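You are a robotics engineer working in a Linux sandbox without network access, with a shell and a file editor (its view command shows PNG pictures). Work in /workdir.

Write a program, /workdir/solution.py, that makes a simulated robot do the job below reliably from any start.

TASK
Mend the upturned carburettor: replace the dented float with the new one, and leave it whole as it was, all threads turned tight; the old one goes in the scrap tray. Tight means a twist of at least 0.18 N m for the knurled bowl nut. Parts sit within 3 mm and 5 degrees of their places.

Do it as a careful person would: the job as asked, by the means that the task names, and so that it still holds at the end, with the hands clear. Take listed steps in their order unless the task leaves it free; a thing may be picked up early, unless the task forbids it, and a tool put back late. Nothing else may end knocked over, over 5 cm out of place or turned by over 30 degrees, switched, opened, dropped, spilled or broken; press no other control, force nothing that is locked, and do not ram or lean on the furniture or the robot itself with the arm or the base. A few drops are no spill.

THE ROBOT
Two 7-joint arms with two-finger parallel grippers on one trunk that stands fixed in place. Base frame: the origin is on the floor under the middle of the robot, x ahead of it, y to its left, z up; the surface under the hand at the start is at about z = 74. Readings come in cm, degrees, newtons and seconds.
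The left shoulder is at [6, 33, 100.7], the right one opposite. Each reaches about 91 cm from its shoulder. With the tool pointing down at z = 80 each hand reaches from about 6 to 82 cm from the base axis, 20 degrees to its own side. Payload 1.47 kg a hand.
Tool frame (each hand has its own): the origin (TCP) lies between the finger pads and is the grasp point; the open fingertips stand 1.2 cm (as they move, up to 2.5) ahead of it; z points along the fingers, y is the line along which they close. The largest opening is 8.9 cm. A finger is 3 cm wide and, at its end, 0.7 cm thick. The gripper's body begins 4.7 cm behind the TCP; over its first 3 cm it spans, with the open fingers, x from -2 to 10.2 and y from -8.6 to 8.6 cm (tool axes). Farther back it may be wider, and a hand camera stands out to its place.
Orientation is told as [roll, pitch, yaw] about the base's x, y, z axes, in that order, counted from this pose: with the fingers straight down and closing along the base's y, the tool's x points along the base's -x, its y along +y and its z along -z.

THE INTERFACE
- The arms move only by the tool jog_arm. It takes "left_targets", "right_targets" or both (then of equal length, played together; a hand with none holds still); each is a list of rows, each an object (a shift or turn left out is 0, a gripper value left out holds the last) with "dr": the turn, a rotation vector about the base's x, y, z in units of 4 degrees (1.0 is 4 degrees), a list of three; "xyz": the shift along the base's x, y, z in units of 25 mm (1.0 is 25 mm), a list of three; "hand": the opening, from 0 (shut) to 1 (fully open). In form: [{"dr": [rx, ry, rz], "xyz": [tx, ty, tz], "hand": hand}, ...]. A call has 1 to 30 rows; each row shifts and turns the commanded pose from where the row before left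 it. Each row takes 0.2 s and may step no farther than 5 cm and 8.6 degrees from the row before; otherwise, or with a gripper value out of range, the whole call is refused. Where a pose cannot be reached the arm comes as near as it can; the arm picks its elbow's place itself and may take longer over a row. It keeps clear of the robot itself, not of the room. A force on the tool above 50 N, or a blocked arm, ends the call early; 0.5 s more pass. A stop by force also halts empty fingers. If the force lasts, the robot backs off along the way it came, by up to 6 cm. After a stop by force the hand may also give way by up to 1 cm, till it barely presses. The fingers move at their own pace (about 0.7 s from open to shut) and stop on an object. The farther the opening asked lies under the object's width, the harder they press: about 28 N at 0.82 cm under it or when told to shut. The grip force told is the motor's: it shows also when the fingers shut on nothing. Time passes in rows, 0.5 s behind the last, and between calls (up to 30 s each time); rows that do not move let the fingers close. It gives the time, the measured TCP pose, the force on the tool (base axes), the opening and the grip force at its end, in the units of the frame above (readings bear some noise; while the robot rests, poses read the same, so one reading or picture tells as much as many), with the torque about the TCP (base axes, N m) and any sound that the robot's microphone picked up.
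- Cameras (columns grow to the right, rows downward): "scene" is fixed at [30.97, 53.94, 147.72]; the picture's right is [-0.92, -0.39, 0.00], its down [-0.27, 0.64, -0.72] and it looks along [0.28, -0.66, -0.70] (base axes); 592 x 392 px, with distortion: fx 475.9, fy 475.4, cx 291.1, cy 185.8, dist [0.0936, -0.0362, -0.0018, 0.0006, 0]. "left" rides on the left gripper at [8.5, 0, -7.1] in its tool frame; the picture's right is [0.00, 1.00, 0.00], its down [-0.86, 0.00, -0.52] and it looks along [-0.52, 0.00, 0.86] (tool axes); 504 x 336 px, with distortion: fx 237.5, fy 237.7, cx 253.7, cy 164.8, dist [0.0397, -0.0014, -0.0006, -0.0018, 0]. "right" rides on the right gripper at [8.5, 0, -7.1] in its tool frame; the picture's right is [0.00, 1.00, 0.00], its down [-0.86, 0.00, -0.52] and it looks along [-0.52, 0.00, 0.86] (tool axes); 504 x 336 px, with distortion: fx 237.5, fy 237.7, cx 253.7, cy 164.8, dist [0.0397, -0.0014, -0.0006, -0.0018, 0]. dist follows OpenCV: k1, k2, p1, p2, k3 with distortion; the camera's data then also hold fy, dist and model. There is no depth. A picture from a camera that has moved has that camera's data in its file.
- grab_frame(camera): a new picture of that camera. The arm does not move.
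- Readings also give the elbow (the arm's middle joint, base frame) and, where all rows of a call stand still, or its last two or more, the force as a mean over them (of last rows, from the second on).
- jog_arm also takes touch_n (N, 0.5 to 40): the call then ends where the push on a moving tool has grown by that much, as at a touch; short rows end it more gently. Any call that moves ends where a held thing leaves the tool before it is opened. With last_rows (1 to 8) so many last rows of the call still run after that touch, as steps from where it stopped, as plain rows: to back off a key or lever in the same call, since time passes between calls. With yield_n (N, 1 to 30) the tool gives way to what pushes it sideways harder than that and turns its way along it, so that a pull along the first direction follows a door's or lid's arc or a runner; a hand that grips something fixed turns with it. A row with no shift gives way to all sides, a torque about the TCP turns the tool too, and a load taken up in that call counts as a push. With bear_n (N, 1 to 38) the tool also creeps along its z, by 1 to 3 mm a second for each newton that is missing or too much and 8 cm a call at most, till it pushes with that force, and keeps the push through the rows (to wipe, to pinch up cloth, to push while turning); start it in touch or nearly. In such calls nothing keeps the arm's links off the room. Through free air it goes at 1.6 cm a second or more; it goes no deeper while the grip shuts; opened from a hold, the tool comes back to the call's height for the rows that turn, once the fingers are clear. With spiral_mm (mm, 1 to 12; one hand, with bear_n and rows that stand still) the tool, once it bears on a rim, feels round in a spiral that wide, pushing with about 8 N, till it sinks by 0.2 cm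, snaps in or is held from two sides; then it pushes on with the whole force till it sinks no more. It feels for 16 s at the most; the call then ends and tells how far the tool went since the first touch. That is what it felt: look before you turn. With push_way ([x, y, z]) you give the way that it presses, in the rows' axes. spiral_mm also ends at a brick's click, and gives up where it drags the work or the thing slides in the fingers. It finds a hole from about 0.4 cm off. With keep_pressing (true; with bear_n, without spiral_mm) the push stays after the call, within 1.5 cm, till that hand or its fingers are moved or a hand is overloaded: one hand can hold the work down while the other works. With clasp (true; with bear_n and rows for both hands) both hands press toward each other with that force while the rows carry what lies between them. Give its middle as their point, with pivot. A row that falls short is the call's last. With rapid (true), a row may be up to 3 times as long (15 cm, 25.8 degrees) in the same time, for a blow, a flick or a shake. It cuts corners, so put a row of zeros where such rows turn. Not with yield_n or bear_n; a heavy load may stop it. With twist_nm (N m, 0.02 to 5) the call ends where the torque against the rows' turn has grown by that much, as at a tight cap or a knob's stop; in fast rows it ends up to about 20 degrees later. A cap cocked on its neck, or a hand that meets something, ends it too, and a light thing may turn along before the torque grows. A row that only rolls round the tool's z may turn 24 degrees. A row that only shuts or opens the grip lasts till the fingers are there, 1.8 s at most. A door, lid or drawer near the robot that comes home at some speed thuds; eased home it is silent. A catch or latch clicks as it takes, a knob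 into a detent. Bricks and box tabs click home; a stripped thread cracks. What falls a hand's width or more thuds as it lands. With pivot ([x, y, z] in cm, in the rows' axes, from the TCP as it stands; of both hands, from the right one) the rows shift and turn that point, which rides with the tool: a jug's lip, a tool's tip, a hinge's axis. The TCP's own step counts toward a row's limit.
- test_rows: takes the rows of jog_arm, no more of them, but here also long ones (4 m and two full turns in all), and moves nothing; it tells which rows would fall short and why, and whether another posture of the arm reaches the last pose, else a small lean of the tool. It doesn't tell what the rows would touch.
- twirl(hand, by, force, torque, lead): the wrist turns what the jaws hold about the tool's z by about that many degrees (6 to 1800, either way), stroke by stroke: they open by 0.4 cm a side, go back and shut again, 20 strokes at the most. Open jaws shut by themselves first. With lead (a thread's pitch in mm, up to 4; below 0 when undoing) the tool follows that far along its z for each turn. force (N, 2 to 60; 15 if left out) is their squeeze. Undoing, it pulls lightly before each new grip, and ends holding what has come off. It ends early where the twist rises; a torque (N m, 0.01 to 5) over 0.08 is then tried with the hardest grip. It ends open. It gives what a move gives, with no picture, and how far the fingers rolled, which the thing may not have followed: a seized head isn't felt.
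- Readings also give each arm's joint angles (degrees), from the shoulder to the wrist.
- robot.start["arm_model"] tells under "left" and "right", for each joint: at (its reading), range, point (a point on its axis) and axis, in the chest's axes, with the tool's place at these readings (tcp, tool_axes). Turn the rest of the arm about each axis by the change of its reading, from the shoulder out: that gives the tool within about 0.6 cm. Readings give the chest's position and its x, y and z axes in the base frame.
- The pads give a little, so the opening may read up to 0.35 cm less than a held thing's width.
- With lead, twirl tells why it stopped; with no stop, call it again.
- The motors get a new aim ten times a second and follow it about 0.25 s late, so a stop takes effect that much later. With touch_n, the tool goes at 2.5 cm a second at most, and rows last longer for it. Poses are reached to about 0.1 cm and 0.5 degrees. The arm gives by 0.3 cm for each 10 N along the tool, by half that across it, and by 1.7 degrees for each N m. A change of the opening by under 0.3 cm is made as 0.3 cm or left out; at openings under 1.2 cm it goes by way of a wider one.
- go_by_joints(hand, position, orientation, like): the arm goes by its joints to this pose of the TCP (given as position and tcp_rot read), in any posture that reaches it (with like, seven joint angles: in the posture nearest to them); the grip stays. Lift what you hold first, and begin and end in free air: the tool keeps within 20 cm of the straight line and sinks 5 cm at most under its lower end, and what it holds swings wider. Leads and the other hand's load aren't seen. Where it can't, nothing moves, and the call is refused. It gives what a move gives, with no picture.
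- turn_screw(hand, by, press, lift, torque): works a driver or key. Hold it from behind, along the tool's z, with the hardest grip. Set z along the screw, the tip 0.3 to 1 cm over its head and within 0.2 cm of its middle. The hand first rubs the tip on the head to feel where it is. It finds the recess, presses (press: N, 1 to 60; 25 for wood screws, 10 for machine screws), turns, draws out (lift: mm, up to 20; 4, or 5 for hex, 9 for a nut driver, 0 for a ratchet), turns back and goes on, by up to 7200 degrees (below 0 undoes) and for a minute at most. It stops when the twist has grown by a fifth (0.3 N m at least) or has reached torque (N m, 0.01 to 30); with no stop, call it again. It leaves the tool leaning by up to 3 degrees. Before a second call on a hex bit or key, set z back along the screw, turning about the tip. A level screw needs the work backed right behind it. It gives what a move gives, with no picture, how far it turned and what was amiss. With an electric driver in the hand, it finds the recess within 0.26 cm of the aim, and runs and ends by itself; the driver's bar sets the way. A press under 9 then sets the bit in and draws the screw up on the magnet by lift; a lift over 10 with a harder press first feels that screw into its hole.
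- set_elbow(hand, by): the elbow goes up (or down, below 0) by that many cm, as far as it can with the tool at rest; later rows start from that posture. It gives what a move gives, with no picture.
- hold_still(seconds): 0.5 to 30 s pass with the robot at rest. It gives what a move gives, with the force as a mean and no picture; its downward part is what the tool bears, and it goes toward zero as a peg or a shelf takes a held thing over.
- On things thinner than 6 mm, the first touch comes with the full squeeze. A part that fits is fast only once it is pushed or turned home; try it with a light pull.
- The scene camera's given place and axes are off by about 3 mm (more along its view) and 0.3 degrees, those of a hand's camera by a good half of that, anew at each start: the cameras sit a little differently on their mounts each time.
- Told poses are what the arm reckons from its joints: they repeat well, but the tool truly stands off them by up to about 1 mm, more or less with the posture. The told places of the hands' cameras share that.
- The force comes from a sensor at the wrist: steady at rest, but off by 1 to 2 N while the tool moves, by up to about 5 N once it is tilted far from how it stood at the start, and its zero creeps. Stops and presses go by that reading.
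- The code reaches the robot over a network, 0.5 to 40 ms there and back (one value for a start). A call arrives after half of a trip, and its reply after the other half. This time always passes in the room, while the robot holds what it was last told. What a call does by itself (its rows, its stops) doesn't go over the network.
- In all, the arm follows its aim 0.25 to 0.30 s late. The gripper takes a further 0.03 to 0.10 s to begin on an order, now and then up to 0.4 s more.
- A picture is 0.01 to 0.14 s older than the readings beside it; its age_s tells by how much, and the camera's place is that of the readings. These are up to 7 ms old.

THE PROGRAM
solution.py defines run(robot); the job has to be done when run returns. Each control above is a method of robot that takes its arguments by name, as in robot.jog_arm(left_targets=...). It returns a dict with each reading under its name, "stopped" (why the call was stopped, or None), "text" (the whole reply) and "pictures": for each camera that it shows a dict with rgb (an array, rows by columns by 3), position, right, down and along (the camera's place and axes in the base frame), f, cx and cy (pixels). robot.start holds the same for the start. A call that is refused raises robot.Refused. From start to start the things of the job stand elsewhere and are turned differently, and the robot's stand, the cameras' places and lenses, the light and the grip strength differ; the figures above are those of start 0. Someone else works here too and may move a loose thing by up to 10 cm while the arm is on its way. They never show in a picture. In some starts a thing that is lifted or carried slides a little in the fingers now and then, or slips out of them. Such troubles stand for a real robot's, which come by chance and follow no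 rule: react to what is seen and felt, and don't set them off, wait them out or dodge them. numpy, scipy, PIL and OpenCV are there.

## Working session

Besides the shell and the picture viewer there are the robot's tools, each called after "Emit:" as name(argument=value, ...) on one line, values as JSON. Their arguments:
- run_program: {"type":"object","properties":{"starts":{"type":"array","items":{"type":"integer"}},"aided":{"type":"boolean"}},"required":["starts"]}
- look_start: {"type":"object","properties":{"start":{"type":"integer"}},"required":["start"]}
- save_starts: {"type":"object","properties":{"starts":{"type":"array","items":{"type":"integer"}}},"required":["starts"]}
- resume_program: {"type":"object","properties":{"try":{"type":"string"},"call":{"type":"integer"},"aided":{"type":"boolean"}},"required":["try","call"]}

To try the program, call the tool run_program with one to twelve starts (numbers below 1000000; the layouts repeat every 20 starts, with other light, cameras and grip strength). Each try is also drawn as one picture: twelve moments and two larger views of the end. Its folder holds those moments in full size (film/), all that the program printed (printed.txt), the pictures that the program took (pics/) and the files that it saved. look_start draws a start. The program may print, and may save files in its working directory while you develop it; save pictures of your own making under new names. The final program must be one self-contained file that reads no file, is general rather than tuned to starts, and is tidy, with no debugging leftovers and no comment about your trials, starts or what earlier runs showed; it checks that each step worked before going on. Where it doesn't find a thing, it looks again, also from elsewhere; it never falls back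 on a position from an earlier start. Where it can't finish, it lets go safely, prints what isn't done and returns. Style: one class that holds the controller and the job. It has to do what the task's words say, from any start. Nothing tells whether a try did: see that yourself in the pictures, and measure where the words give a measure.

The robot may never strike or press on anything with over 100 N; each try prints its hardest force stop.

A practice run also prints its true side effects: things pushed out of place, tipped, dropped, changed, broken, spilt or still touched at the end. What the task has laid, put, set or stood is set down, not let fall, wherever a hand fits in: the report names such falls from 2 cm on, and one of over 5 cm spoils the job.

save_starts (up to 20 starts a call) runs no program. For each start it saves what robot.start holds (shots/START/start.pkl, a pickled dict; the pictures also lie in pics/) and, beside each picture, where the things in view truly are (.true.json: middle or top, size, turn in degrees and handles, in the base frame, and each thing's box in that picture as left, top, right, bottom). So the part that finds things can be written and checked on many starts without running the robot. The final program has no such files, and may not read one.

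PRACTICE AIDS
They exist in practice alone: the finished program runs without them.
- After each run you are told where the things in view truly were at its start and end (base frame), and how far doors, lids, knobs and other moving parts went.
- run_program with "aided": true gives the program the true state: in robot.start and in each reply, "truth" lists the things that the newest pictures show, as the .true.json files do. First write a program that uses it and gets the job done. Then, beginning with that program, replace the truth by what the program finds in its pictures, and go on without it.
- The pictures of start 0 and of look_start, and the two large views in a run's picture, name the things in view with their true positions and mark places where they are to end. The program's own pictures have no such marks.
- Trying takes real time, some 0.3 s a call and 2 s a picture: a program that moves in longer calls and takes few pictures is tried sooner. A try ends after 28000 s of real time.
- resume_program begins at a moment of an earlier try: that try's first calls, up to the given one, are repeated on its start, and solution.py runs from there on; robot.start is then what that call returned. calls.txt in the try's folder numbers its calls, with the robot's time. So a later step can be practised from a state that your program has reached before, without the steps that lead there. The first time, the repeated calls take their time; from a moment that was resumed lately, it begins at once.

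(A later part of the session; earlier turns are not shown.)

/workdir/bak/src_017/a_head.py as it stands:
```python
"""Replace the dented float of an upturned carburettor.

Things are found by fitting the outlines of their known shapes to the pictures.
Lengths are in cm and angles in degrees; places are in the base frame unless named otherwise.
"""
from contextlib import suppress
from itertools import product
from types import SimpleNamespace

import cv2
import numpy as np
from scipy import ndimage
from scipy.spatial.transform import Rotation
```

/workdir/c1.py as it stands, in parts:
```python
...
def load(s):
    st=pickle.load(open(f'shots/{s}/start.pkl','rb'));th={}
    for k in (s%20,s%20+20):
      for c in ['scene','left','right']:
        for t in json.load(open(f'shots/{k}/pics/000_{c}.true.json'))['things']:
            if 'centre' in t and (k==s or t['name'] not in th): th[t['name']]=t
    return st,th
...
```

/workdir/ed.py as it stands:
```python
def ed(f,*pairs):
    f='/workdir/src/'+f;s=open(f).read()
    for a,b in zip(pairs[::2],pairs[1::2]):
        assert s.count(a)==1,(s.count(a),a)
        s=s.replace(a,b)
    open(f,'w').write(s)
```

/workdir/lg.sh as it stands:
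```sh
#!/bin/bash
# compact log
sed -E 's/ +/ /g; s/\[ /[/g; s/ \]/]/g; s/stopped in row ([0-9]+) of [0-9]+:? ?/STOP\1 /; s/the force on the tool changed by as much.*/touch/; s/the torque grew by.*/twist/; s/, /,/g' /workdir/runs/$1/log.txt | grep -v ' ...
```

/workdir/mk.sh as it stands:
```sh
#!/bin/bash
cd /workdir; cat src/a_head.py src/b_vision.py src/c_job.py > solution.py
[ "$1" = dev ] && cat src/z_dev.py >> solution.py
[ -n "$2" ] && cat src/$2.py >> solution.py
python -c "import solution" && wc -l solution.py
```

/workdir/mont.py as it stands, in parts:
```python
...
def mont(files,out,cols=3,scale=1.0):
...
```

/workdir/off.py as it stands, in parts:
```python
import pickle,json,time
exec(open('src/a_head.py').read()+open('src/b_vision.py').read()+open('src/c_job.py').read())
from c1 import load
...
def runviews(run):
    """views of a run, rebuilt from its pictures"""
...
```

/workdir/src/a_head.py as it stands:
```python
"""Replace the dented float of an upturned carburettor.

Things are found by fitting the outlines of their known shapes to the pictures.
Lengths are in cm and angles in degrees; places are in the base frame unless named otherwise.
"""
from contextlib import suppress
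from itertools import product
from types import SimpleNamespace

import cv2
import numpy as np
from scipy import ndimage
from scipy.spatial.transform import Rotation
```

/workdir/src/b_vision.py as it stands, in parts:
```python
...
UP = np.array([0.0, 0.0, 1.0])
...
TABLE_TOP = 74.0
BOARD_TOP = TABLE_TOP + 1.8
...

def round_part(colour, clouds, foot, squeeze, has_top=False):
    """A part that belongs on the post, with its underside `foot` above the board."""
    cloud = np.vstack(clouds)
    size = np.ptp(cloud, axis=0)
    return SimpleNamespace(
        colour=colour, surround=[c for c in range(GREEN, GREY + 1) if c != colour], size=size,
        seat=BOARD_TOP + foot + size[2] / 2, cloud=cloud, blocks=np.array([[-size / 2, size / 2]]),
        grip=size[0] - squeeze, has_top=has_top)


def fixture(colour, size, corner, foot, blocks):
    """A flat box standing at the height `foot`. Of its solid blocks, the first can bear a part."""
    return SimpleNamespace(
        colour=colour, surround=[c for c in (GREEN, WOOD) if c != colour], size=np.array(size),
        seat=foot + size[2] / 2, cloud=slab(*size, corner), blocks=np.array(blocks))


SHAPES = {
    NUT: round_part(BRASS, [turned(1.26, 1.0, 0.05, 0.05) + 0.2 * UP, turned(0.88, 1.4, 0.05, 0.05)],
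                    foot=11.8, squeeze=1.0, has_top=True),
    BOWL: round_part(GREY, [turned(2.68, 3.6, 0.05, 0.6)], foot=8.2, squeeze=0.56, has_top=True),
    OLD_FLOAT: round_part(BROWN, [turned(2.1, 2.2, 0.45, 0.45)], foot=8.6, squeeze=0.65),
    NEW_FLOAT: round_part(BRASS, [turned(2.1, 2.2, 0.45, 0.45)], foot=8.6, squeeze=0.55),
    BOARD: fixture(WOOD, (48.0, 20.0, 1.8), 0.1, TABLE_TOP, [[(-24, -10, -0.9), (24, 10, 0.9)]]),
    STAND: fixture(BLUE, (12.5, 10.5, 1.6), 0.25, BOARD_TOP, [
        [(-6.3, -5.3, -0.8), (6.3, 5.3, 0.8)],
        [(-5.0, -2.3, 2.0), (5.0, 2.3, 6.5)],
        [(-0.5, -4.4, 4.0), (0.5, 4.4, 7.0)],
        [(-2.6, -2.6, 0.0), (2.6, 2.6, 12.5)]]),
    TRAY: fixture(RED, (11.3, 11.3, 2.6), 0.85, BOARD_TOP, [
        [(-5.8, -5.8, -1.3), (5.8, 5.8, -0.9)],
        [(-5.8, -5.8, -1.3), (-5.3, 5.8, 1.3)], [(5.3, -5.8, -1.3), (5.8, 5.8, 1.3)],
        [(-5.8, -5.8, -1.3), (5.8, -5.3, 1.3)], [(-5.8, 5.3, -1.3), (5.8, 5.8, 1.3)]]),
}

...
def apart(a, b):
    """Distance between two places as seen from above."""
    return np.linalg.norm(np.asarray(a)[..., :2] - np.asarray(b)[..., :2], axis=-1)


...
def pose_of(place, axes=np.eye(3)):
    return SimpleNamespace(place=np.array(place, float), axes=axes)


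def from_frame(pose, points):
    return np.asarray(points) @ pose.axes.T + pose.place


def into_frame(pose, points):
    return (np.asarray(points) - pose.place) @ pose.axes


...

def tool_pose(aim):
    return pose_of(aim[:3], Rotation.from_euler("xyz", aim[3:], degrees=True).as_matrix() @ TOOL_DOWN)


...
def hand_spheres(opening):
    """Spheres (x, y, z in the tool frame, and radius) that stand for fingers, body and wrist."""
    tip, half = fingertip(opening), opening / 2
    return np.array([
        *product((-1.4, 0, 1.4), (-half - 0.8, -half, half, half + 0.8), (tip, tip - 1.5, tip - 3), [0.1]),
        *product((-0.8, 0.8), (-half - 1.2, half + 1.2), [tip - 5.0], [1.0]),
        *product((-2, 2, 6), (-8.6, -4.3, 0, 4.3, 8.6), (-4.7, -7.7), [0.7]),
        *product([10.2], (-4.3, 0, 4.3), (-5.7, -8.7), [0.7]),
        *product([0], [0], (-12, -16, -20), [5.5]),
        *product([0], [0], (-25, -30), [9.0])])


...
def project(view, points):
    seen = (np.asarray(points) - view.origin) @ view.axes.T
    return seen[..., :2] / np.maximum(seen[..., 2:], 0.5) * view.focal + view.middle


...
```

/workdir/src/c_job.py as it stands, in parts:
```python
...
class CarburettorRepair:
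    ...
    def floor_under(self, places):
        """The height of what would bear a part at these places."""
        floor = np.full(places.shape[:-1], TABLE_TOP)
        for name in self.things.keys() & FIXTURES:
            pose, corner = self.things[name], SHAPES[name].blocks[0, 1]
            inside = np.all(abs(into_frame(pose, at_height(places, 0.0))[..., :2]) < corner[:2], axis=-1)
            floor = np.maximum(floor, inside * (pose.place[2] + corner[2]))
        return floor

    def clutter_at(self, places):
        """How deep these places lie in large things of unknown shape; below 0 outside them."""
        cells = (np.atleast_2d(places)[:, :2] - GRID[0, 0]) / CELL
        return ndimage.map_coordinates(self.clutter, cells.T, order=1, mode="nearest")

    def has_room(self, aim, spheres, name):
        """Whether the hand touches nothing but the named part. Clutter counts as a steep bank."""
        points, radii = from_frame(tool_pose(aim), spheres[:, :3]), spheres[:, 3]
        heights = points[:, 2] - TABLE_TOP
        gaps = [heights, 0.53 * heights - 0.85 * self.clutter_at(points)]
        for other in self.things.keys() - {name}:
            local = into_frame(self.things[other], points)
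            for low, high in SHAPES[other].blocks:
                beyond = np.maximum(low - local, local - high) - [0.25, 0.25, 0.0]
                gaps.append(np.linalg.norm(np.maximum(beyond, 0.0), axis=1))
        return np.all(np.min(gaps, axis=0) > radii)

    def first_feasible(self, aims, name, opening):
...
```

```bash
cd /workdir && python -c "
import pickle;s=pickle.load(open('shots/0/start.pkl','rb'));import pprint;pprint.pprint(s['arm_model']['right'],width=200)"
cat > solution.py <<'E'
def run(robot):
    r=robot.start
    P=lambda r: print(r['time'],r['right_position'],r['right_wrist_force'],r['right_moment'],r['right_joint angles'],r['right_elbow'],r['stopped'])
    P(r)
    for i in range(7):
        P(robot.jog_arm(right_targets=[{'xyz':[0,0,-0.39/2.5]}]*(2 if i<6 else 1),touch_n=5))
E
```

```text
{'at': [75.5, -41.2, -41.53, 121.4, -25.83, 91.63, -139.1],
 'axis': [[0.0, 0.0, 1.0], [-0.9681, 0.2504, 0.0], [-0.165, -0.6377, 0.7524], [-0.5998, 0.6704, 0.4367], [0.7542, 0.656, 0.0289], [-0.6563, 0.7545, 0.0013], [-0.0005, 0.0012, -1.0]],
 'point': [[6.0, -33.0, 0.0], [6.0, -33.0, 0.0], [1.17, -51.68, 22.05], [5.28, -49.69, 24.64], [33.18, -29.91, 32.59], [33.18, -29.91, 32.59], [38.91, -24.91, 22.9]],
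 'range': [[-175.0, 175.0], [-116.0, 118.0], [-175.0, 175.0], [-3.0, 181.0], [-175.0, 175.0], [-95.0, 178.0], [-175.0, 175.0]],
 'slides': [False, False, False, False, False, False, False],
 'tcp': [38.9, -24.89, 7.92],
 'tool_axes': [[-1.0, -0.0021, 0.0005], [-0.0021, 1.0, 0.0012], [-0.0005, 0.0012, -1.0]]}
```

Emit:
resume_program(try="017_start113", call=153)

```text
start 113: the program ran to its end; ended at 283 s after 7 calls; force stops 0; side effects: carb board is still touched; picture: runs/019_start113/film.png
truly, at the start (base frame, cm): upturned carburettor middle [55.1, -4.6, 82.2], turned -72.0 degrees; new float middle [61.6, -15.6, 76.9], turned -141.0 degrees; float bowl middle [55.1, -4.6, 85.8], turned -72.0 degrees; knurled bowl nut middle [55.1, -4.6, 88.3], turned -72.0 degrees; scrap tray top [50.5, 15.4, 76.2], turned -79.0 degrees; scrap tray middle [50.5, 15.4, 77.1], turned -79.0 degrees; carburettor board middle [54.3, -1.0, 74.9], turned -79.0 degrees
truly, at the end (base frame, cm): upturned carburettor middle [55.2, -4.6, 82.2], turned -72.0 degrees; new float middle [55.2, -4.6, 85.5], turned -9.0 degrees; float bowl middle [42.4, -17.1, 75.8], turned -78.0 degrees; knurled bowl nut middle [40.6, -7.0, 74.7], turned 174.0 degrees; dented float middle [50.5, 15.4, 77.3], turned 25.0 degrees; scrap tray top [50.5, 15.4, 76.2], turned -79.0 degrees; carburettor board middle [54.3, -1.0, 74.9], turned -79.0 degrees; scrap tray middle [50.5, 15.4, 77.1], turned -79.0 degrees; yellow duster middle [60.9, -54.3, 76.2], its own corners [[66.8, -52.0, 74.5], [71.5, -58.4, 75.7], [55.9, -48.4, 78.3], [60.4, -45.3, 74.1]], 20% lying open; carburettor leaflet middle [82.9, 0.7, 87.3], turned -90.0 degrees
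275.9 [42.39, -17.0, 81.71] [-0.2, 0.1, 0.1] [-0.01, -0.02, -0.01] [-76.9, -7.9, 101.6, 143.0, 12.5, 36.0, 95.9] [9.89, -26.9, 129.6] None
276.9 [42.39, -17.01, 80.93] [-0.1, -0.1, -0.1] [0.01, -0.02, 0.0] [-81.2, -10.4, 106.3, 143.0, 16.7, 35.2, 92.9] [10.01, -25.6, 129.29] None
277.9 [42.38, -17.03, 80.14] [0.0, -0.3, -0.1] [0.03, -0.01, 0.01] [-84.4, -12.4, 109.9, 143.1, 20.1, 34.3, 90.4] [10.09, -24.5, 128.9] None
278.9 [42.36, -17.0, 79.37] [-0.1, -0.3, -0.3] [0.05, -0.02, 0.01] [-87.1, -14.1, 113.1, 143.1, 23.2, 33.5, 88.2] [10.42, -23.59, 128.6] None
279.8 [42.47, -17.04, 78.57] [-0.3, 0.1, 0.0] [-0.01, -0.04, 0.01] [-90.0, -16.0, 116.3, 142.8, 26.3, 32.8, 85.8] [10.7, -22.71, 128.21] None
280.8 [42.49, -17.04, 77.79] [0.0, -0.2, 0.0] [0.02, 0.01, 0.0] [-92.3, -17.6, 118.9, 142.7, 29.0, 32.0, 83.9] [11.01, -21.89, 127.9] None
281.8 [42.43, -16.99, 77.01] [-0.1, -0.2, 0.0] [0.02, -0.04, 0.0] [-94.2, -19.0, 121.4, 142.5, 31.6, 31.2, 82.2] [11.41, -21.19, 127.51] None
282.9 [42.48, -16.95, 76.86] [-0.5, -0.2, 1.2] [0.04, -0.05, 0.0] [-94.5, -19.3, 121.9, 142.6, 32.3, 30.8, 81.8] [11.39, -21.09, 127.39] stopped in row 1 (right hand): the force on the tool changed by as much as was asked; the commanded pose now lies on the row's line, as far along as the tool got
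```

```bash
cd /workdir && ./mk.sh && cat runs/016_start46/printed.txt; ./lg.sh 016_start46 | grep -n "fell short" | head; n=$(./lg.sh 016_start46 | grep -n "fell short" | head -1 | cut -d: -f1); ./lg.sh 016_start46 | sed -n "$((n-14)),$((n+22))p" | cut -c1-330
```

```text
1112 solution.py
Trying to take the nut off: test drop nut
Trying to take the nut off: the nut is nowhere to be seen
Trying to take the bowl off: test drop bowl
Trying to take the bowl off: the bowl is nowhere to be seen
Trying to take the bowl off: the bowl is nowhere to be seen
Trying to take the bowl off: the left hand was stopped or fell short
Trying to take the bowl off: the left hand was stopped or fell short
Trying to take the bowl off: the left hand was stopped or fell short
Trying to take the bowl off: the left hand was stopped or fell short
Trying to put the dented float in the scrap tray: the left hand was stopped or fell short
Trying to put the dented float in the scrap tray: the left hand was stopped or fell short
Trying to put the dented float in the scrap tray: the left hand was stopped or fell short
Trying to put the dented float in the scrap tray: the left hand was stopped or fell short
Trying to put the dented float in the scrap tray: the left hand was stopped or fell short
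Trying to put the dented float in the scrap tray: the left hand was stopped or fell short
Trying to put the dented float in the scrap tray: the left hand was stopped or fell short
Trying to put the dented float in the scrap tray: the left hand was stopped or fell short
Not done: put the dented float in the scrap tray; fit the new float; fit the bowl; screw the nut on tight; see that the dented float is still in the tray
514: !! look_round RuntimeError('the left hand was stopped or fell short')
515: !! locate RuntimeError('the left hand was stopped or fell short')
516:!! set_aside RuntimeError('the left hand was stopped or fell short')
537: !! look_round RuntimeError('the left hand was stopped or fell short')
538: !! locate RuntimeError('the left hand was stopped or fell short')
539:!! set_aside RuntimeError('the left hand was stopped or fell short')
559: !! look_round RuntimeError('the left hand was stopped or fell short')
560: !! locate RuntimeError('the left hand was stopped or fell short')
561:!! set_aside RuntimeError('the left hand was stopped or fell short')
581: !! look_round RuntimeError('the left hand was stopped or fell short')
 < find_part None
 > rest 
 J 1033.6/2126 l 1 [50.59 -1.06 94.63 -0.2 0. 182.7] F [-0.1,-0.5,0.5] M 0.0 w 8.87 0.1 j [7,22,36,96,-14,66,49] e 126 
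 J 1037.5/2131 l 16 [32.98 40.1 106.02 -0.1 0. 194.2] F [-0.1,-0.6,0.7] M 0.0 w 8.87 0.0 j [-16,-40,1,136,1,84,-1] e 127 
 J 1041.2/2137 r 16 [62.02 -11.93 102.65 0. -0.2 -249.6] F [0.3,-0.2,-0.2] M -0.02 w 8.84 0.0 j [-123,-81,56,68,94,125,57] e 108 
 J 1044.2/2144 r 12 [62.07 -12.09 102.56 0. 0. -69.2] F [0.2,0.1,-0.5] M -0.02 w 8.84 0.0 j [-125,-84,52,68,99,128,-124] e 107 
 > rest 
 J 1045.4/2149 r 1 [62.06 -12.09 102.56 0. 0. -69.2] F [0.2,0.2,-0.5] M -0.01 w 8.84 0.0 j [-125,-84,52,68,99,128,-123] e 107 
 J 1049.1/2155 r 16 [32.86 -39.89 106.07 -0.3 0.4 -194.5] F [-0.1,0.2,-0.1] M -0.01 w 8.84 0.1 j [-133,-97,31,126,52,139,-79] e 102 
 J 1052.9/2161 l 16 [67.5 61.05 94.67 0. 0. 164.4] F [-0.1,-0.4,0.8] M 0.0 w 8.87 0.1 j [-22,47,-4,52,3,81,-42] e 117 
 J 1055.9/2167 l 12 [67.52 61. 94.5 0. -0.1 344.7] F [0.0,-0.2,0.8] M 0.0 w 8.87 0.0 j [-10,50,-32,52,24,83,131] e 116 
 < find_part None
 J 1061.8/2179 l 17 [47.88 16.87 94.52 0.1 -0.1 272.3] F [0.0,-0.4,0.4] M 0.0 w 8.87 0.0 j [34,-3,-13,124,-1,59,114] e 130 
 J 1064.1/2182 l 19 [37.93 -5.4 94.55 -0.1 0.1 235.8] F [0.1,-0.4,0.6] M -0.01 w 8.87 0.0 j [48,7,3,112,0,61,106] e 129 ['left hand out of reach,approached as far as the arm can: row 9 (row 9: the arm would meet the other arm; short by 1.3 cm and 2.0 degrees)']
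 !! look_round RuntimeError('the left hand was stopped or fell short')
 !! locate RuntimeError('the left hand was stopped or fell short')
!! set_aside RuntimeError('the left hand was stopped or fell short')
> let_go 
 J 1067.0/2187 l 8 [37.87 -5.43 94.54 0. 0.1 235.9] F [0.3,-0.3,0.4] M 0.0 w 8.87 0.1 j [48,7,3,112,0,61,106] e 129 
 J 1067.8/2188 l 1 [37.87 -5.42 94.53 0. 0.1 235.9] F [0.4,-0.3,0.5] M 0.01 w 8.87 0.0 j [48,7,3,112,0,61,106] e 129 
 J 1068.5/2189 l 1 [37.87 -5.42 94.54 0. 0.1 235.9] F [0.3,-0.4,0.5] M 0.0 w 8.87 0.1 j [48,7,3,112,0,61,106] e 129 
> set_aside bowl 
 > locate bowl 
 J 1074.1/2197 l 25 [71.69 51.71 94.57 -0.2 0. 285.8] F [0.2,-0.6,0.9] M 0.0 w 8.87 0.0 j [-6,52,-24,46,19,85,83] e 115 
 J 1077.1/2203 l 12 [71.73 51.46 94.63 0. 0. 105.5] F [0.0,-0.5,0.7] M 0.0 w 8.87 0.0 j [-18,50,4,47,-3,83,-89] e 116 
 < find_part None
 J 1081.5/2212 l 11 [73.98 25. 94.54 0.1 0.1 83.7] F [0.0,-0.4,0.6] M 0.01 w 8.87 0.1 j [2,51,10,45,-8,84,-87] e 115 
 J 1084.3/2218 l 11 [74.14 25.03 94.71 0.3 0. 263.] F [0.0,-0.8,0.8] M 0.0 w 8.87 0.1 j [13,52,-16,45,12,84,85] e 115 
 < find_part None
 J 1087.5/2225 l 7 [74.22 38.79 94.56 0. -0.2 274.8] F [-0.1,-0.6,0.6] M 0.0 w 8.87 0.2 j [3,52,-18,45,14,85,85] e 115 
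 J 1090.3/2231 l 11 [74.22 38.81 94.56 -0.2 0.2 94.9] F [0.0,-0.4,0.9] M 0.0 w 8.87 0.1 j [-7,50,6,46,-4,83,-88] e 115 
 < find_part None
 J 1096.0/2242 l 19 [49.77 -2.62 94.56 -0.1 0. 51.] F [-0.1,-0.4,0.5] M 0.0 w 8.87 0.1 j [18,21,25,96,-10,65,-84] e 126 
 J 1098.8/2248 l 11 [49.76 -2.71 94.63 0.2 -0.2 230.9] F [0.0,-0.7,0.8] M 0.0 w 8.87 0.1 j [37,19,2,96,-1,65,90] e 127 
 < find_part None
 J 1100.8/2253 l 6 [44.99 -7.97 102.53 -0.3 0. 223.6] F [0.0,-0.4,0.4] M 0.0 w 8.87 0.0 j [42,18,6,84,-2,78,91] e 127 
 J 1102.5/2258 l 12 [44.99 -7.97 102.57 -0.1 0. 150.8] F [-0.1,-0.6,0.7] M 0.0 w 8.87 0.1 j [35,18,14,85,-5,78,20] e 127 ['left hand out of reach,approached as far as the arm can: row 5 (row 5: the arm would meet the other arm; short by 0.0 cm and 18.0 degrees)']
```

```bash
cd /workdir && for r in 016_start49 016_start59; do n=$(./lg.sh $r | grep -n "fell short" | head -1 | cut -d: -f1); echo == $r; ./lg.sh $r | sed -n "$((n-5)),$((n+8))p" | cut -c1-330; done
```

```text
== 016_start49
 LOC nut <[70.29 4.71 76.5] ax[0. -0. -1.] m0.74 s1.51> tilt 180 err [-0.11 0.01 -0.] true tilt 180 stand <[62.19 4.85 76.6] ax[0. 0. 1.] m0.67 s1.32>
 > pick_up nut 
 > approach nut 
 < first_feasible [70.29 4.71 78.93 0. 0. 156.25]
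 J 184.5/474 l 12 [70.07 4.93 94.49 0.2 0.4 163.8] F [-0.1,0.3,-0.3] M 0.0 w 4.13 0.1 j [23,62,3,26,-3,92,8] e 110 ['left hand out of reach,approached as far as the arm can: row 12 (row 12: the arm is stretched; short by 0.3 cm and 7.0 degrees)']
 !! approach RuntimeError('the left hand was stopped or fell short')
 !! pick_up RuntimeError('the left hand was stopped or fell short')
!! set_aside RuntimeError('the left hand was stopped or fell short')
> let_go 
 J 186.6/477 l 8 [70.08 4.95 94.51 0.2 0.4 163.8] F [0.0,0.2,-0.1] M 0.0 w 4.13 0.1 j [23,62,3,26,-3,92,8] e 110 
 J 187.6/478 l 1 [70.08 4.95 94.51 0.2 0.4 163.8] F [0.0,0.2,-0.1] M 0.0 w 5.13 0.1 j [23,62,3,26,-3,92,8] e 110 
 J 188.4/479 l 1 [70.07 4.94 94.62 0.2 0.4 163.8] F [-0.1,0.2,0.0] M 0.0 w 5.13 0.0 j [23,62,3,26,-3,92,8] e 110 
> set_aside nut 
 > locate nut 
== 016_start59
 J 367.7/845 l 11 [55.09 12.04 102.68 -0.4 0. 246.5] F [0.2,-0.1,0.2] M 0.0 w 8.88 0.0 j [153,-19,-120,93,-17,78,101] e 128 
 > rest 
 J 368.8/850 l 1 [55.08 12.04 102.67 -0.4 0. 246.4] F [0.1,-0.1,0.3] M 0.0 w 8.88 0.0 j [153,-19,-120,93,-17,78,101] e 128 
 J 371.8/856 l 12 [32.98 39.97 105.98 0.5 0.1 194.7] F [0.4,-0.2,-0.1] M 0.01 w 8.88 0.1 j [135,43,-160,135,14,86,-16] e 125 
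 J 380.9/874 l 23 [18.84 -18.18 94.93 0.1 -0.2 192.8] F [-0.1,-0.1,0.4] M 0.0 w 8.88 0.1 j [-42,-32,105,104,33,70,66] e 125 ['left hand out of reach,approached as far as the arm can: row 21 (row 21: the arm would meet the other arm; short by 1.4 cm and 0.0 degrees)']
 !! look_round RuntimeError('the left hand was stopped or fell short')
 !! locate RuntimeError('the left hand was stopped or fell short')
!! set_aside RuntimeError('the left hand was stopped or fell short')
> let_go 
 J 383.1/878 l 8 [18.83 -18.12 94.86 0.2 -0.2 192.9] F [0.2,-0.1,0.3] M 0.0 w 8.88 0.0 j [-42,-32,105,104,33,70,66] e 125 
 J 383.8/879 l 1 [18.83 -18.12 94.86 0.2 -0.2 192.9] F [0.1,-0.2,0.3] M 0.0 w 8.88 0.0 j [-42,-32,105,104,33,70,66] e 125 
 J 384.6/881 l 1 [18.83 -18.12 94.86 0.2 -0.2 192.9] F [0.1,-0.1,0.3] M 0.0 w 8.88 0.1 j [-42,-32,105,104,33,70,66] e 125 
> set_aside bowl 
 > locate bowl 
```

```bash
cd /workdir && cat > t10.py <<'E'
import re,glob,sys
for d in sorted(glob.glob('runs/01[2-6]*')):
    try: L=open(d+'/log.txt').read().split('\n')
    except: continue
    bad={'l':0,'r':0};out=[];prev={}
    for i,l in enumerate(L):
        m=re.search(r'J (\S+)/\S+ (\w) \d+ .*?\[([^\]]*)\] F.* j (\[[^\]]*\]) e (\d+)',l)
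        if m:
            j=eval(m[4]);h=m[2];c=max(abs(j[2]),abs(j[4]))>80 or j[5]<0
            if c and not bad[h]: out.append(f"\n   {m[1]} {h} {prev.get(h)} -> {' '.join(m[3].split()[:3])} {j}");t0=m[1]
            if not c and bad[h]: out.append(f" ..{h}{m[1]}")
            bad[h]=c;prev[h]=(' '.join(m[3].split()[:3]),j)
    print(d,''.join(out[:8]))
E
python t10.py | cut -c1-200 | head -120
```

```text
Traceback (most recent call last):
  File "/workdir/t10.py", line 9, in <module>
    j=eval(m[4]);h=m[2];c=max(abs(j[2]),abs(j[4]))>80 or j[5]<0
                                  ~^^^
IndexError: list index out of range
```

```bash
cd /workdir && sed -i 's/01\[2-6\]/01[4-6]/' t10.py && python t10.py | cut -c1-180 | tr -s ' ' | head -90
```

```text
Traceback (most recent call last):
  File "/workdir/t10.py", line 9, in <module>
    j=eval(m[4]);h=m[2];c=max(abs(j[2]),abs(j[4]))>80 or j[5]<0
                                  ~^^^
IndexError: list index out of range
```

```bash
cd /workdir && sed -i 's/01\[4-6\]/01[5-6]/' t10.py && python t10.py | cut -c1-180 | tr -s ' ' | sed 's/, /,/g' | head -90
```

```text
runs/015_start41 
runs/015_start42 
 308.0 r ('57.47 2.31 94.58',[-3,47,62,74,-41,81,-69]) -> 43.11 -6.6 94.57 [-52,28,97,121,-30,66,-67] ..r395.6
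 604.3 l ('32.98 39.97 105.98',[-53,-46,26,135,18,88,-21]) -> 59.79 16.82 94.6 [-108,-41,106,94,40,76,64]
runs/015_start43 
 512.3 l ('33. 40. 106.01',[-58,-47,28,135,20,89,-24]) -> 57.66 14.62 94.51 [-101,-47,97,97,48,80,60]
runs/015_start44 
 387.3 r ('52.92 -6.63 94.59',[-31,38,77,100,-39,74,-64]) -> 38.01 -6.45 94.67 [-58,36,109,128,-36,69,-61] ..r416.7
 440.9 r ('21.15 -65.04 94.48',[-37,-24,-26,142,-11,60,-50]) -> 24.36 -63.49 94.5 [-125,-34,86,133,-17,72,118] ..r457.9
runs/015_start48 
 538.3 l ('61.6 17.18 94.65',[-37,50,79,89,-50,83,-61]) -> 32.99 40.08 105.98 [-134,55,143,133,-29,96,35]
runs/015_start50 
 318.6 r ('40.02 -11.12 94.59',[-52,-46,70,129,44,76,55]) -> 40. -11.14 81.78 [-62,-44,92,137,56,58,50] ..r329.9
 337.0 r ('33.01 -40.04 105.95',[-43,-43,19,135,13,86,-15]) -> 58.16 -3.24 94.56 [-108,-42,118,82,37,78,68] ..r374.5
 527.8 l ('57.91 16.77 94.64',[-28,23,53,101,-20,66,104]) -> 57.75 16.66 94.66 [-44,46,83,99,-47,79,-60]
runs/016_start45 
runs/016_start46 
 227.5 r ('61.99 -12.02 102.64',[-24,49,80,71,-48,95,-65]) -> 32.98 -39.98 105.94 [-130,58,142,133,-31,97,38] ..r235.2
 296.5 r ('68.78 -5.73 94.6',[2,62,63,43,-52,94,-124]) -> 53.55 -22.32 94.62 [-62,41,92,112,-43,75,-109] ..r299.5
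 315.9 r ('53.64 -22.42 94.57',[-39,8,53,115,-7,61,95]) -> 53.6 -22.32 94.57 [-62,23,82,114,-25,65,-71] ..r331.0
 422.9 r ('73.18 -19.72 94.65',[28,56,-44,44,35,88,-102]) -> 54.01 -23.07 94.64 [84,22,-81,113,25,65,-58] ..r440.9
runs/016_start49 
runs/016_start51 
 404.0 l ('45.08 -7.98 102.6',[-3,34,70,83,-32,84,-70]) -> 41.89 66.93 94.52 [-116,46,93,110,-47,78,-56] ..l406.8
 441.6 l ('32.92 40.01 105.96',[-61,-49,29,135,22,90,-26]) -> 74.23 25.99 94.6 [-155,-63,119,40,51,95,75] ..l451.2
 475.3 r ('52.92 -7.14 94.62',[-33,38,78,101,-40,74,-63]) -> 52.67 -7.22 94.56 [-35,47,86,101,-47,79,-109] ..r478.1
 496.4 r ('61.99 -12.02 102.53',[-14,34,52,73,-27,86,105]) -> 62.02 -12.03 102.68 [-24,50,82,71,-50,96,-64] ..r509.9
runs/016_start52 
runs/016_start53 
 264.4 l ('45.05 38.07 102.62',[-73,-31,53,123,25,78,68]) -> 71.18 11.79 94.58 [-144,-59,130,42,42,91,77] ..l305.5
 364.4 r ('63.47 -16.47 94.63',[-32,50,74,84,-48,82,-113]) -> 48.02 -38. 102.61 [-106,34,115,117,-30,81,-64] ..r393.2
 420.6 l ('73.8 43.19 94.61',[-29,62,60,42,-49,93,-75]) -> 54.88 11.96 102.47 [-39,37,85,92,-38,86,-65] ..l423.6
 456.0 r ('33. -39.92 105.98',[-55,-46,26,135,19,88,-22]) -> 70.44 -9.85 94.53 [-140,-61,120,43,49,93,74] ..r476.3
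runs/016_start55 
 304.6 r ('61.95 -12.07 102.56',[-24,47,77,72,-46,93,-66]) -> 28.92 -1.06 94.63 [-45,44,113,131,-42,74,-55] ..r337.9
 524.6 l ('45. 37.97 102.54',[58,-31,-53,123,-25,78,-68]) -> 71.94 51.54 94.69 [147,-57,-134,43,-37,90,-28] ..l541.1
 646.8 r ('62.12 -11.98 102.66',[-19,40,64,71,-36,89,-71]) -> 28.89 -0.97 94.62 [-56,30,118,133,-29,66,-66] ..r676.8
 893.6 l ('29.04 21.53 94.59',[-31,-64,44,154,39,84,51]) -> 74.43 31.1 94.62 [-159,-61,123,42,47,93,75] ..l910.4
runs/016_start56 
 251.3 r ('58.01 -23.97 94.53',[-40,20,56,105,-18,64,153]) -> 58.05 -23.95 94.74 [-55,46,87,102,-48,79,-9] ..r264.6
 314.6 r ('55.01 12.04 102.61',[54,59,-54,25,46,105,-100]) -> 32.94 -40.01 106.01 [109,53,-145,134,27,94,-33] ..r340.3
 447.1 l ('71.46 12.78 94.58',[-4,62,62,42,-52,94,-74]) -> 32.99 39.89 105.96 [-135,55,144,134,-29,95,34] ..l553.7
 571.0 r ('48.05 -37.98 102.56',[79,-40,-66,116,-36,84,-60]) -> 74.26 -38.88 94.51 [153,-64,-112,42,-57,96,-124] ..r579.1
runs/016_start57 
 319.5 r ('33.05 -39.95 106.02',[-48,-44,23,135,16,87,-18]) -> 62.04 -11.94 102.56 [-118,-41,113,72,37,89,70] ..r387.6
 502.5 l ('45.12 37.93 102.61',[-92,-50,60,121,41,89,54]) -> 61.03 2.55 94.61 [-110,-58,102,71,57,90,63] ..l511.1
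 515.4 l ('32.89 40.03 106.1',[-71,-53,34,134,27,94,-33]) -> 61.64 1.57 94.43 [-115,-50,118,70,43,83,-60] ..l523.8
 528.1 l ('32.97 39.92 106.04',[-56,-47,27,135,19,89,-22]) -> 45.07 -8.04 102.65 [-80,-55,86,81,56,98,58] ..l536.5
runs/016_start58 
 178.2 r ('45.01 -8.03 102.63',[-62,-34,76,109,33,82,64]) -> 72.43 -16.26 94.57 [-145,-62,119,42,51,94,74] ..r196.9
 212.2 r ('48.02 -37.94 102.54',[-86,-32,64,117,29,80,65]) -> 63.98 -23.56 94.62 [-127,-37,121,88,32,74,21] ..r232.5
runs/016_start59 
 176.6 r ('51.8 -0.27 94.64',[13,28,32,87,-20,78,-32]) -> 40.96 -8.25 94.59 [-5,-17,19,154,92,58,-131] ..r190.6
 194.3 r ('32.9 -40.11 105.91',[-56,-47,27,135,19,88,-23]) -> 59.01 -9.22 94.57 [-104,-49,103,87,48,83,62] ..r223.3
 227.0 r ('32.93 -40.05 105.94',[-58,-48,28,135,21,89,-25]) -> 56.49 -7.4 94.58 [-97,-51,97,92,51,84,59] ..r245.3
 329.7 l ('74.48 34.28 94.6',[-22,61,59,43,-49,93,-75]) -> 32.93 39.96 106.04 [-142,51,147,134,-25,92,30] ..l349.4
runs/016_start60 
 253.3 l ('70.89 11.08 94.69',[-2,61,59,42,-48,93,-75]) -> 32.96 40.06 106.11 [-137,54,145,134,-28,94,33] ..l287.6
 582.4 r ('45.02 -8.04 102.61',[-52,-18,76,110,18,75,76]) -> 63.96 -18.49 94.62 [-122,-42,117,84,37,77,68] ..r599.3
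 665.1 l ('32.95 40. 105.96',[56,-62,-39,133,-35,101,42]) -> 70.85 11.1 94.57 [175,-68,-101,42,-67,99,108] ..l673.5
 700.4 r ('60.85 -8.41 94.62',[-23,50,74,82,-48,83,-64]) -> 45.03 -7.98 102.6 [-50,38,104,108,-37,85,-61] ..r727.2
```

```bash
cd /workdir && for d in runs/0*; do [ -f $d/log.txt ] || continue; r=$(basename $d); ./lg.sh $r | awk -v r=$r '{a[NR]=$0} /slipped out/ && !(a[NR-1] ~ /slipped out/) {print "== " r " " $0; c=0; for(i=NR-1;i>0&&c<4;i--) if(a[i] ~ /^ ?J /){s[++c]=a[i]} for(i=c;i>0;i--) print substr(s[i],1,120) " " substr(s[i],index(s[i],"STOP")?index(s[i],"STOP"):1000,40)}'; done | sed -E 's/F \[[^]]*\] M [^ ]* //; s/ j \[[^]]*\]?//' | cut -c1-150 | head -120
```

```text
== 013_start0  !! look_round RuntimeError('the nut slipped out of the fingers')
 J 435.2/1009 r 8 {'touch_n': 5} [41.04 -7. 76.87 -0.1 0. -53.5] w 4.11 0.0 e 128  
 J 436.1/1011 r 1 [41.05 -7. 76.89 -0.1 0. -53.5] w 2.53 25.7 e 128  
 J 438.6/1017 r 9 {'touch_n': 7} [41.06 -6.99 80.3 -0.1 0.1 -53.5] w 2.53 25.7 e 129 
 J 440.2/1020 r 5 [41.03 -7.05 94.07 -0.1 0.1 -53.4] w 2.11 2.1 e 130 ['heard: thud' 
== 013_start8  !! pick_up RuntimeError('the new float slipped out of the fingers')
 J 236.6/541 r 9 [71.55 -25.36 81.37 -0.1 -8.9 -207.5] w 5.81 0.1 e 113  
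 J 239.3/546 r 10 {'touch_n': 5} [70.93 -25.11 77.81 -0.1 -8.9 -207.4] w 5.81 0.1 e 113  
 J 240.3/547 r 1 [71.02 -25.12 77.81 -0.1 -8.9 -207.5] w 4.21 13.9 e 112  
 J 242.2/552 r 11 {'touch_n': 7} [70.99 -25.04 80.65 -0.1 -8.8 -207.5] w 3.67 0.0 e 1 
== 015_start42  !! look_round RuntimeError('the new float slipped out of the fingers')
 J 246.3/701 r 1 [62.89 -13.9 78.51 0.1 0.1 -71.8] w 4.16 15.8 e 115 
 J 249.1/709 r 11 {'touch_n': 7} [62.86 -13.93 82.7 0.1 0.1 -71.8] w 4.16 16.3
 J 251.2/715 r 4 [62.88 -13.9 94.54 -0.1 0.1 -71.8] w 4.16 16.5 e 
 J 252.5/719 r 8 [59.72 -4.5 94.51 -0.3 0.1 -62.5] w 3.61 0.0 e 12 
== 015_start44  !! set_down RuntimeError('the bowl slipped out of the fingers')
 J 162.2/422 r 14 {'touch_n': 7} [53.01 -6.6 92.25 0.1 -0.2 -150.3] w 5.37 14.6
 J 163.2/426 r 1 [52.95 -6.58 94.64 0.1 -0.2 -150.4] w 5.37 14.7 e 128  
 J 165.1/432 r 6 [37.98 -16.43 94.57 -0.1 0. -152.4] w 5.37 14.8 e 13 
 J 166.7/436 r 9 [38.08 -16.38 83.84 -0.1 -0.3 -152.4] w 4.85 0.1 e 130  
== 015_start44  !! pick_up RuntimeError('the new float slipped out of the fingers')
 J 236.6/617 r 10 [50.99 -32.81 80.26 -0.3 36. -92.8] w 5.81 0.1  
 J 240.4/623 r 10 {'touch_n': 5} [51.03 -30.6 77.23 0.3 36.2 -92.5] w 5.81 0.0
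 J 241.9/627 r 1 [51.03 -30.6 77.23 0.3 36.2 -92.5] w 4.11 10.7 e 
 J 244.6/633 r 11 {'touch_n': 7} [51.06 -30.63 81.43 0.3 36.2 -92.5] w 3.63 0.1
== 015_start44  !! rest RuntimeError('the nut slipped out of the fingers')
 J 399.2/966 r 1 [38.06 -6.4 76.95 0. -0.3 -245.3] w 2.59 26.0 e 1 
 J 401.6/972 r 9 {'touch_n': 7} [38.08 -6.41 80.29 0. -0.3 -245.3] w 2.59 26.4
 J 403.1/977 r 5 [38.04 -6.43 94.56 0.1 -0.2 -245.3] w 2.59 26.6  
 J 406.1/985 r 12 [32.98 -40. 106.02 0.1 -0.4 -194.4] w 1.92 2.7
== 015_start44  !! set_down RuntimeError('the nut slipped out of the fingers')
 J 487.4/1169 r 8 {'touch_n': 5} [38.18 -7.56 77.25 -0.2 -26.8 -260.1] w 4.07 0.0
 J 488.6/1171 r 1 [38.18 -7.56 77.23 -0.2 -26.8 -260.1] w 2.52 27.0  
 J 491.0/1179 r 9 {'touch_n': 7} [38.2 -7.61 80.7 -0.2 -26.8 -260.1] w 2.52 26.5
 J 492.4/1183 r 5 [38.11 -7.66 94.06 -0.4 -26.7 -260.1] w 1.48 0.1  
```

```bash
cd /workdir && cat > t11.py <<'E'
from off import *
import sys
def wire(v,pose,blocks,z=3,box=85):
    im=cv2.resize(v.rgb[...,::-1].clip(0,255).astype(np.uint8),None,fx=z,fy=z,interpolation=cv2.INTER_CUBIC)
    for k,(lo,hi) in enumerate(blocks):
        C=np.array(list(product(*zip(lo,hi))));u=(project(v,from_frame(pose,C))+.5)*z-.5
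        for i in range(8):
            for b in(1,2,4):
                if not i&b: cv2.line(im,tuple(map(int,u[i].round())),tuple(map(int,u[i|b].round())),[(255,0,255),(0,0,255),(255,255,0),(0,255,0),(255,128,0)][k%5],1)
    u=(project(v,pose.place+UP*4)*z).astype(int);b=box*z;im=cv2.copyMakeBorder(im,b,b,b,b,0)
    return im[u[1]:u[1]+2*b,u[0]:u[0]+2*b]
g=runviews('015_start41');ims=[]
B=eval(sys.argv[1]) if len(sys.argv)>1 else SHAPES[STAND].blocks
for i,m in enumerate(g.meta):
    if i>3 and m['camera']!='scene' and not m['held']:
        v=g(i);p=pose_of(*m['things'][STAND]);u=project(v,p.place+UP*4)
        if 40<u[0]<460 and 30<u[1]<300 and apart(v.tcp,p.place)>5: ims.append(wire(v,p,B));print(i,v.tcp)
mont(ims[:9],'v/a.png',3)
E
python t11.py
```

```text
13 [ 39.99 -20.62  94.69]
17 [59.38 10.85 94.65]
20 [64.73  0.29 94.53]
29 [45.01 -1.98 94.56]
34 [ 46.02 -12.04  94.55]
35 [ 46.02 -12.06  94.6 ]
41 [59.43 10.85 94.56]
```

View /workdir/v/a.png

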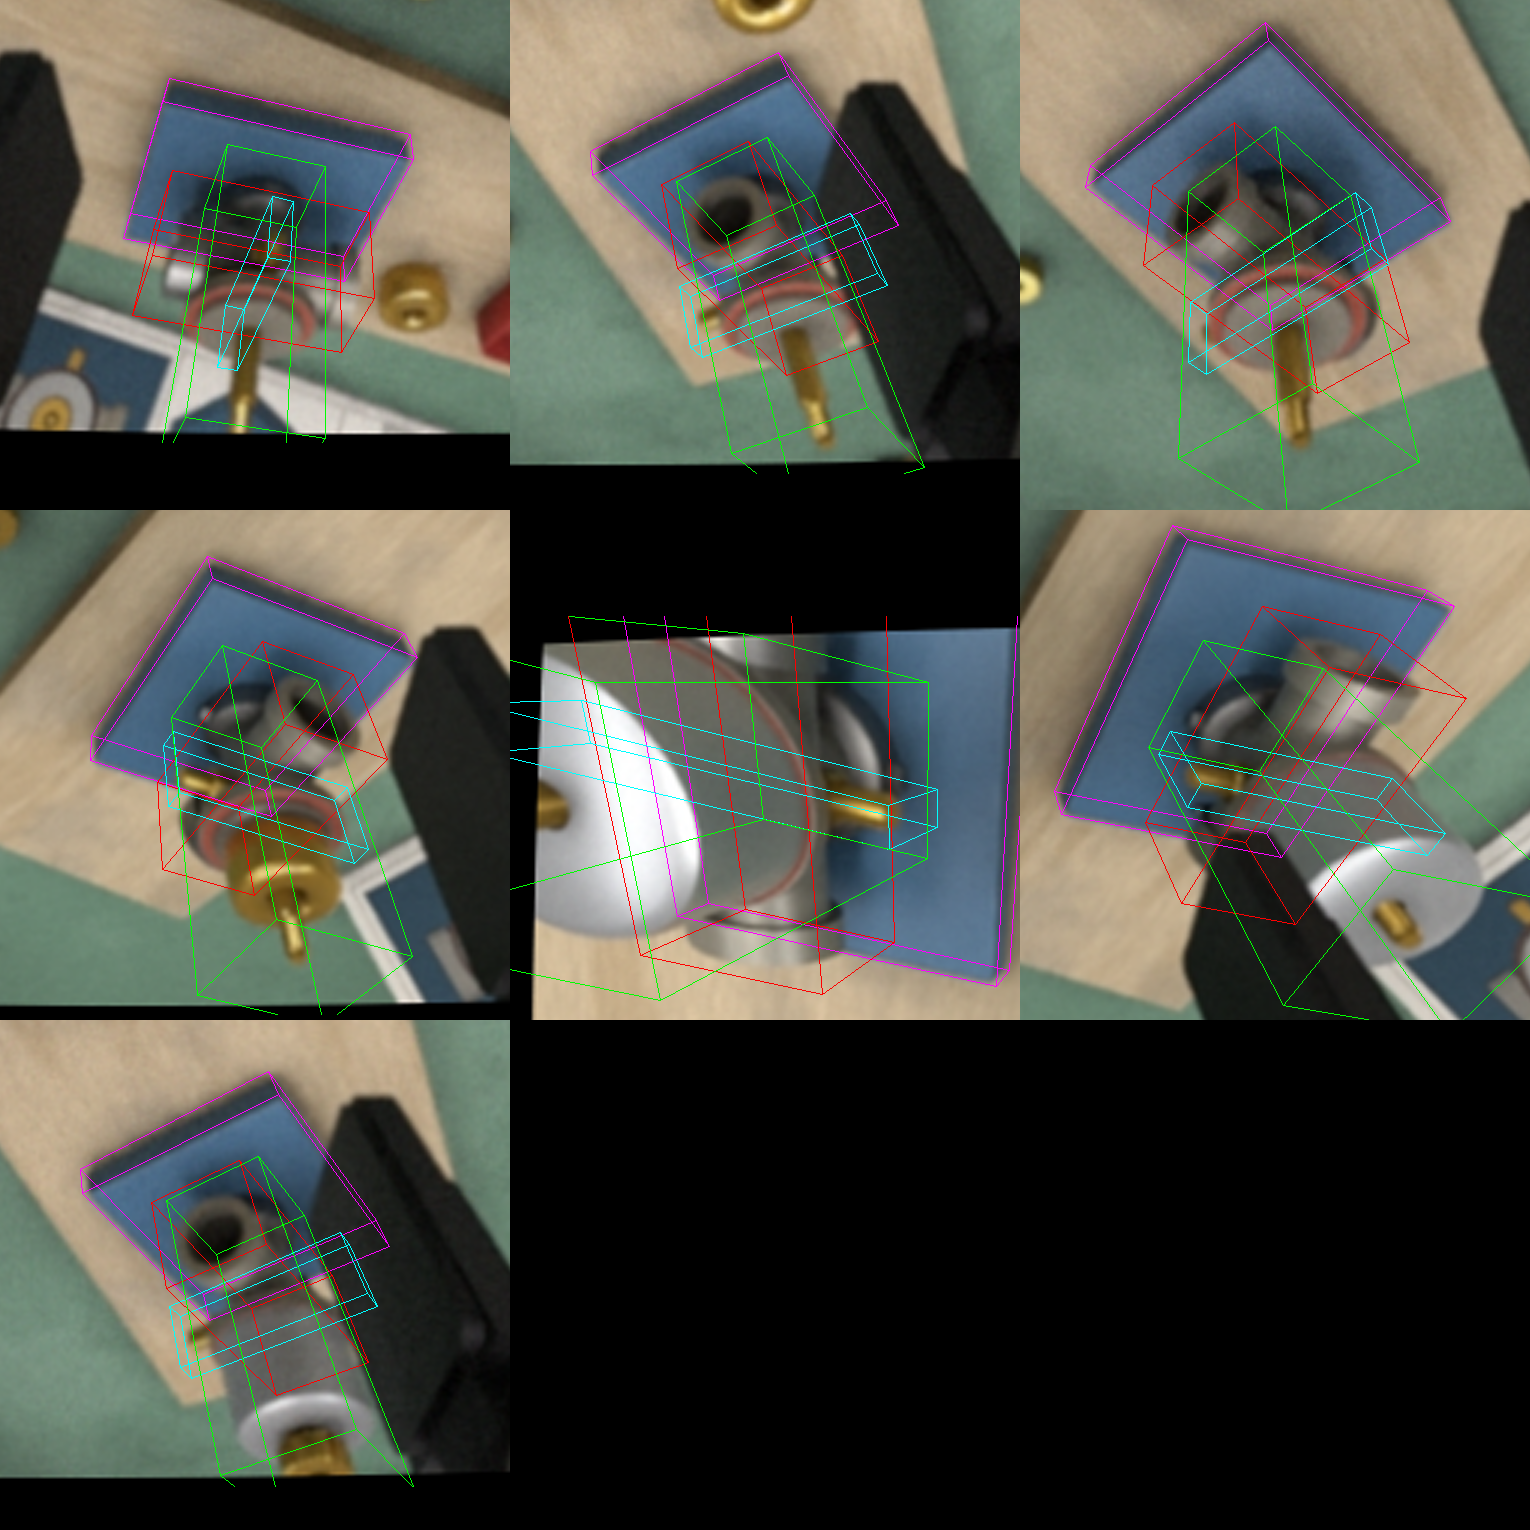

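```bash
cd /workdir && cat > p1.py <<'E'
from ed import ed
ed('b_vision.py',
'''        seat=BOARD_TOP + foot + size[2] / 2, cloud=cloud, blocks=np.array([[-size / 2, size / 2]]),
        grip=size[0] - squeeze, has_top=has_top)
''','''        seat=BOARD_TOP + foot + size[2] / 2, cloud=cloud, grip=size[0] - squeeze, has_top=has_top,
        solids=[solid(-size[2] / 2, size[2] / 2, radius=size[0] / 2)])
''',
'''def round_part(''','''def solid(bottom, top, x=(0.0, 0.0), y=(0.0, 0.0), radius=0.0):
    """An obstacle: all that lies between two heights and within `radius` of a rectangle."""
    low, high = np.transpose([x, y, (bottom, top)])
    return SimpleNamespace(low=low, high=high, radius=radius)


def round_part(''',
'''def fixture(colour, size, corner, foot, blocks):
    """A flat box standing at the height `foot`. Of its solid blocks, the first can bear a part."""''',
'''def fixture(colour, size, corner, foot, solids):
    """A flat box standing at the height `foot`. Of its solids, the first can bear a part."""''',
'blocks=np.array(blocks))','solids=solids)',
'''[[(-24, -10, -0.9), (24, 10, 0.9)]]),''','''[solid(-0.9, 0.9, (-24, 24), (-10, 10))]),''',
'''        [(-6.3, -5.3, -0.8), (6.3, 5.3, 0.8)],
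        [(-5.0, -2.3, 2.0), (5.0, 2.3, 6.5)],
        [(-0.5, -4.4, 4.0), (0.5, 4.4, 7.0)],
        [(-2.6, -2.6, 0.0), (2.6, 2.6, 12.5)]]),
''','''        solid(-0.8, 1.1, (-6.3, 6.3), (-5.3, 5.3)),  # base
        solid(2.5, 6.1, (-4.6, 4.6), (-1.8, 1.8)),  # barrel
        solid(5.6, 6.8, y=(-4.0, 4.0), radius=0.4),  # fuel pipe, on either side
        solid(0.0, 7.4, radius=2.8),  # body
        solid(7.4, 12.0, radius=0.4)]),  # post
''',
'''        [(-5.8, -5.8, -1.3), (5.8, 5.8, -0.9)],
        [(-5.8, -5.8, -1.3), (-5.3, 5.8, 1.3)], [(5.3, -5.8, -1.3), (5.8, 5.8, 1.3)],
        [(-5.8, -5.8, -1.3), (5.8, -5.3, 1.3)], [(-5.8, 5.3, -1.3), (5.8, 5.8, 1.3)]]),
''','''        solid(-1.3, -0.9, (-5.8, 5.8), (-5.8, 5.8)),
        *(solid(-1.3, 1.3, (wall, wall), (-5.5, 5.5), 0.25) for wall in (-5.5, 5.5)),
        *(solid(-1.3, 1.3, (-5.5, 5.5), (wall, wall), 0.25) for wall in (-5.5, 5.5))]),
''',
'(-half - 0.8, -half, half, half + 0.8)','(-half - 1.0, -half, half, half + 1.0)',
'''def tool_pose(aim):''','''def distance_to(shape, pose, points):
    """How far points lie outside a thing, less a margin to its sides."""
    local = into_frame(pose, points)
    distances = []
    for piece in shape.solids:
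        x, y, z = (local - np.clip(local, piece.low, piece.high)).T
        distances.append(np.hypot(np.maximum(np.hypot(x, y) - piece.radius - 0.25, 0.0), z))
    return np.min(distances, axis=0)


def tool_pose(aim):''')
ed('c_job.py',
'SHAPES[name].blocks[0, 1]','SHAPES[name].solids[0].high',
'''    def has_room(self, aim, spheres, name):
        """Whether the hand touches nothing but the named part. Clutter counts as a steep bank."""
        points, radii = from_frame(tool_pose(aim), spheres[:, :3]), spheres[:, 3]
        heights = points[:, 2] - TABLE_TOP
        gaps = [heights, 0.53 * heights - 0.85 * self.clutter_at(points)]
        for other in self.things.keys() - {name}:
            local = into_frame(self.things[other], points)
            for low, high in SHAPES[other].blocks:
                beyond = np.maximum(low - local, local - high) - [0.25, 0.25, 0.0]
                gaps.append(np.linalg.norm(np.maximum(beyond, 0.0), axis=1))
        return np.all(np.min(gaps, axis=0) > radii)
''','''    def clearance(self, points, *ignored):
        """How far points lie from the table and the things on it. Clutter counts as a steep bank."""
        heights = points[:, 2] - TABLE_TOP
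        gaps = [distance_to(SHAPES[name], pose, points) for name, pose in self.things.items() if name not in ignored]
        return np.min([*gaps, heights, 0.53 * heights - 0.85 * self.clutter_at(points)], axis=0)

    def has_room(self, aim, spheres, name):
        """Whether the hand touches nothing but the named part."""
        return np.all(self.clearance(from_frame(tool_pose(aim), spheres[:, :3]), name) > spheres[:, 3])
''')
E
python p1.py && sed -i 's/B=eval.*/B=[(s.low-[s.radius,s.radius,0],s.high+[s.radius,s.radius,0]) for s in SHAPES[STAND].solids]/' t11.py && python t11.py >/dev/null && python -c "
import cv2;i=cv2.imread('v/a.png');cv2.imwrite('v/a.png',cv2.resize(i[:1020],None,fx=.8,fy=.8,interpolation=cv2.INTER_AREA))"
```

```text
(no output)
```

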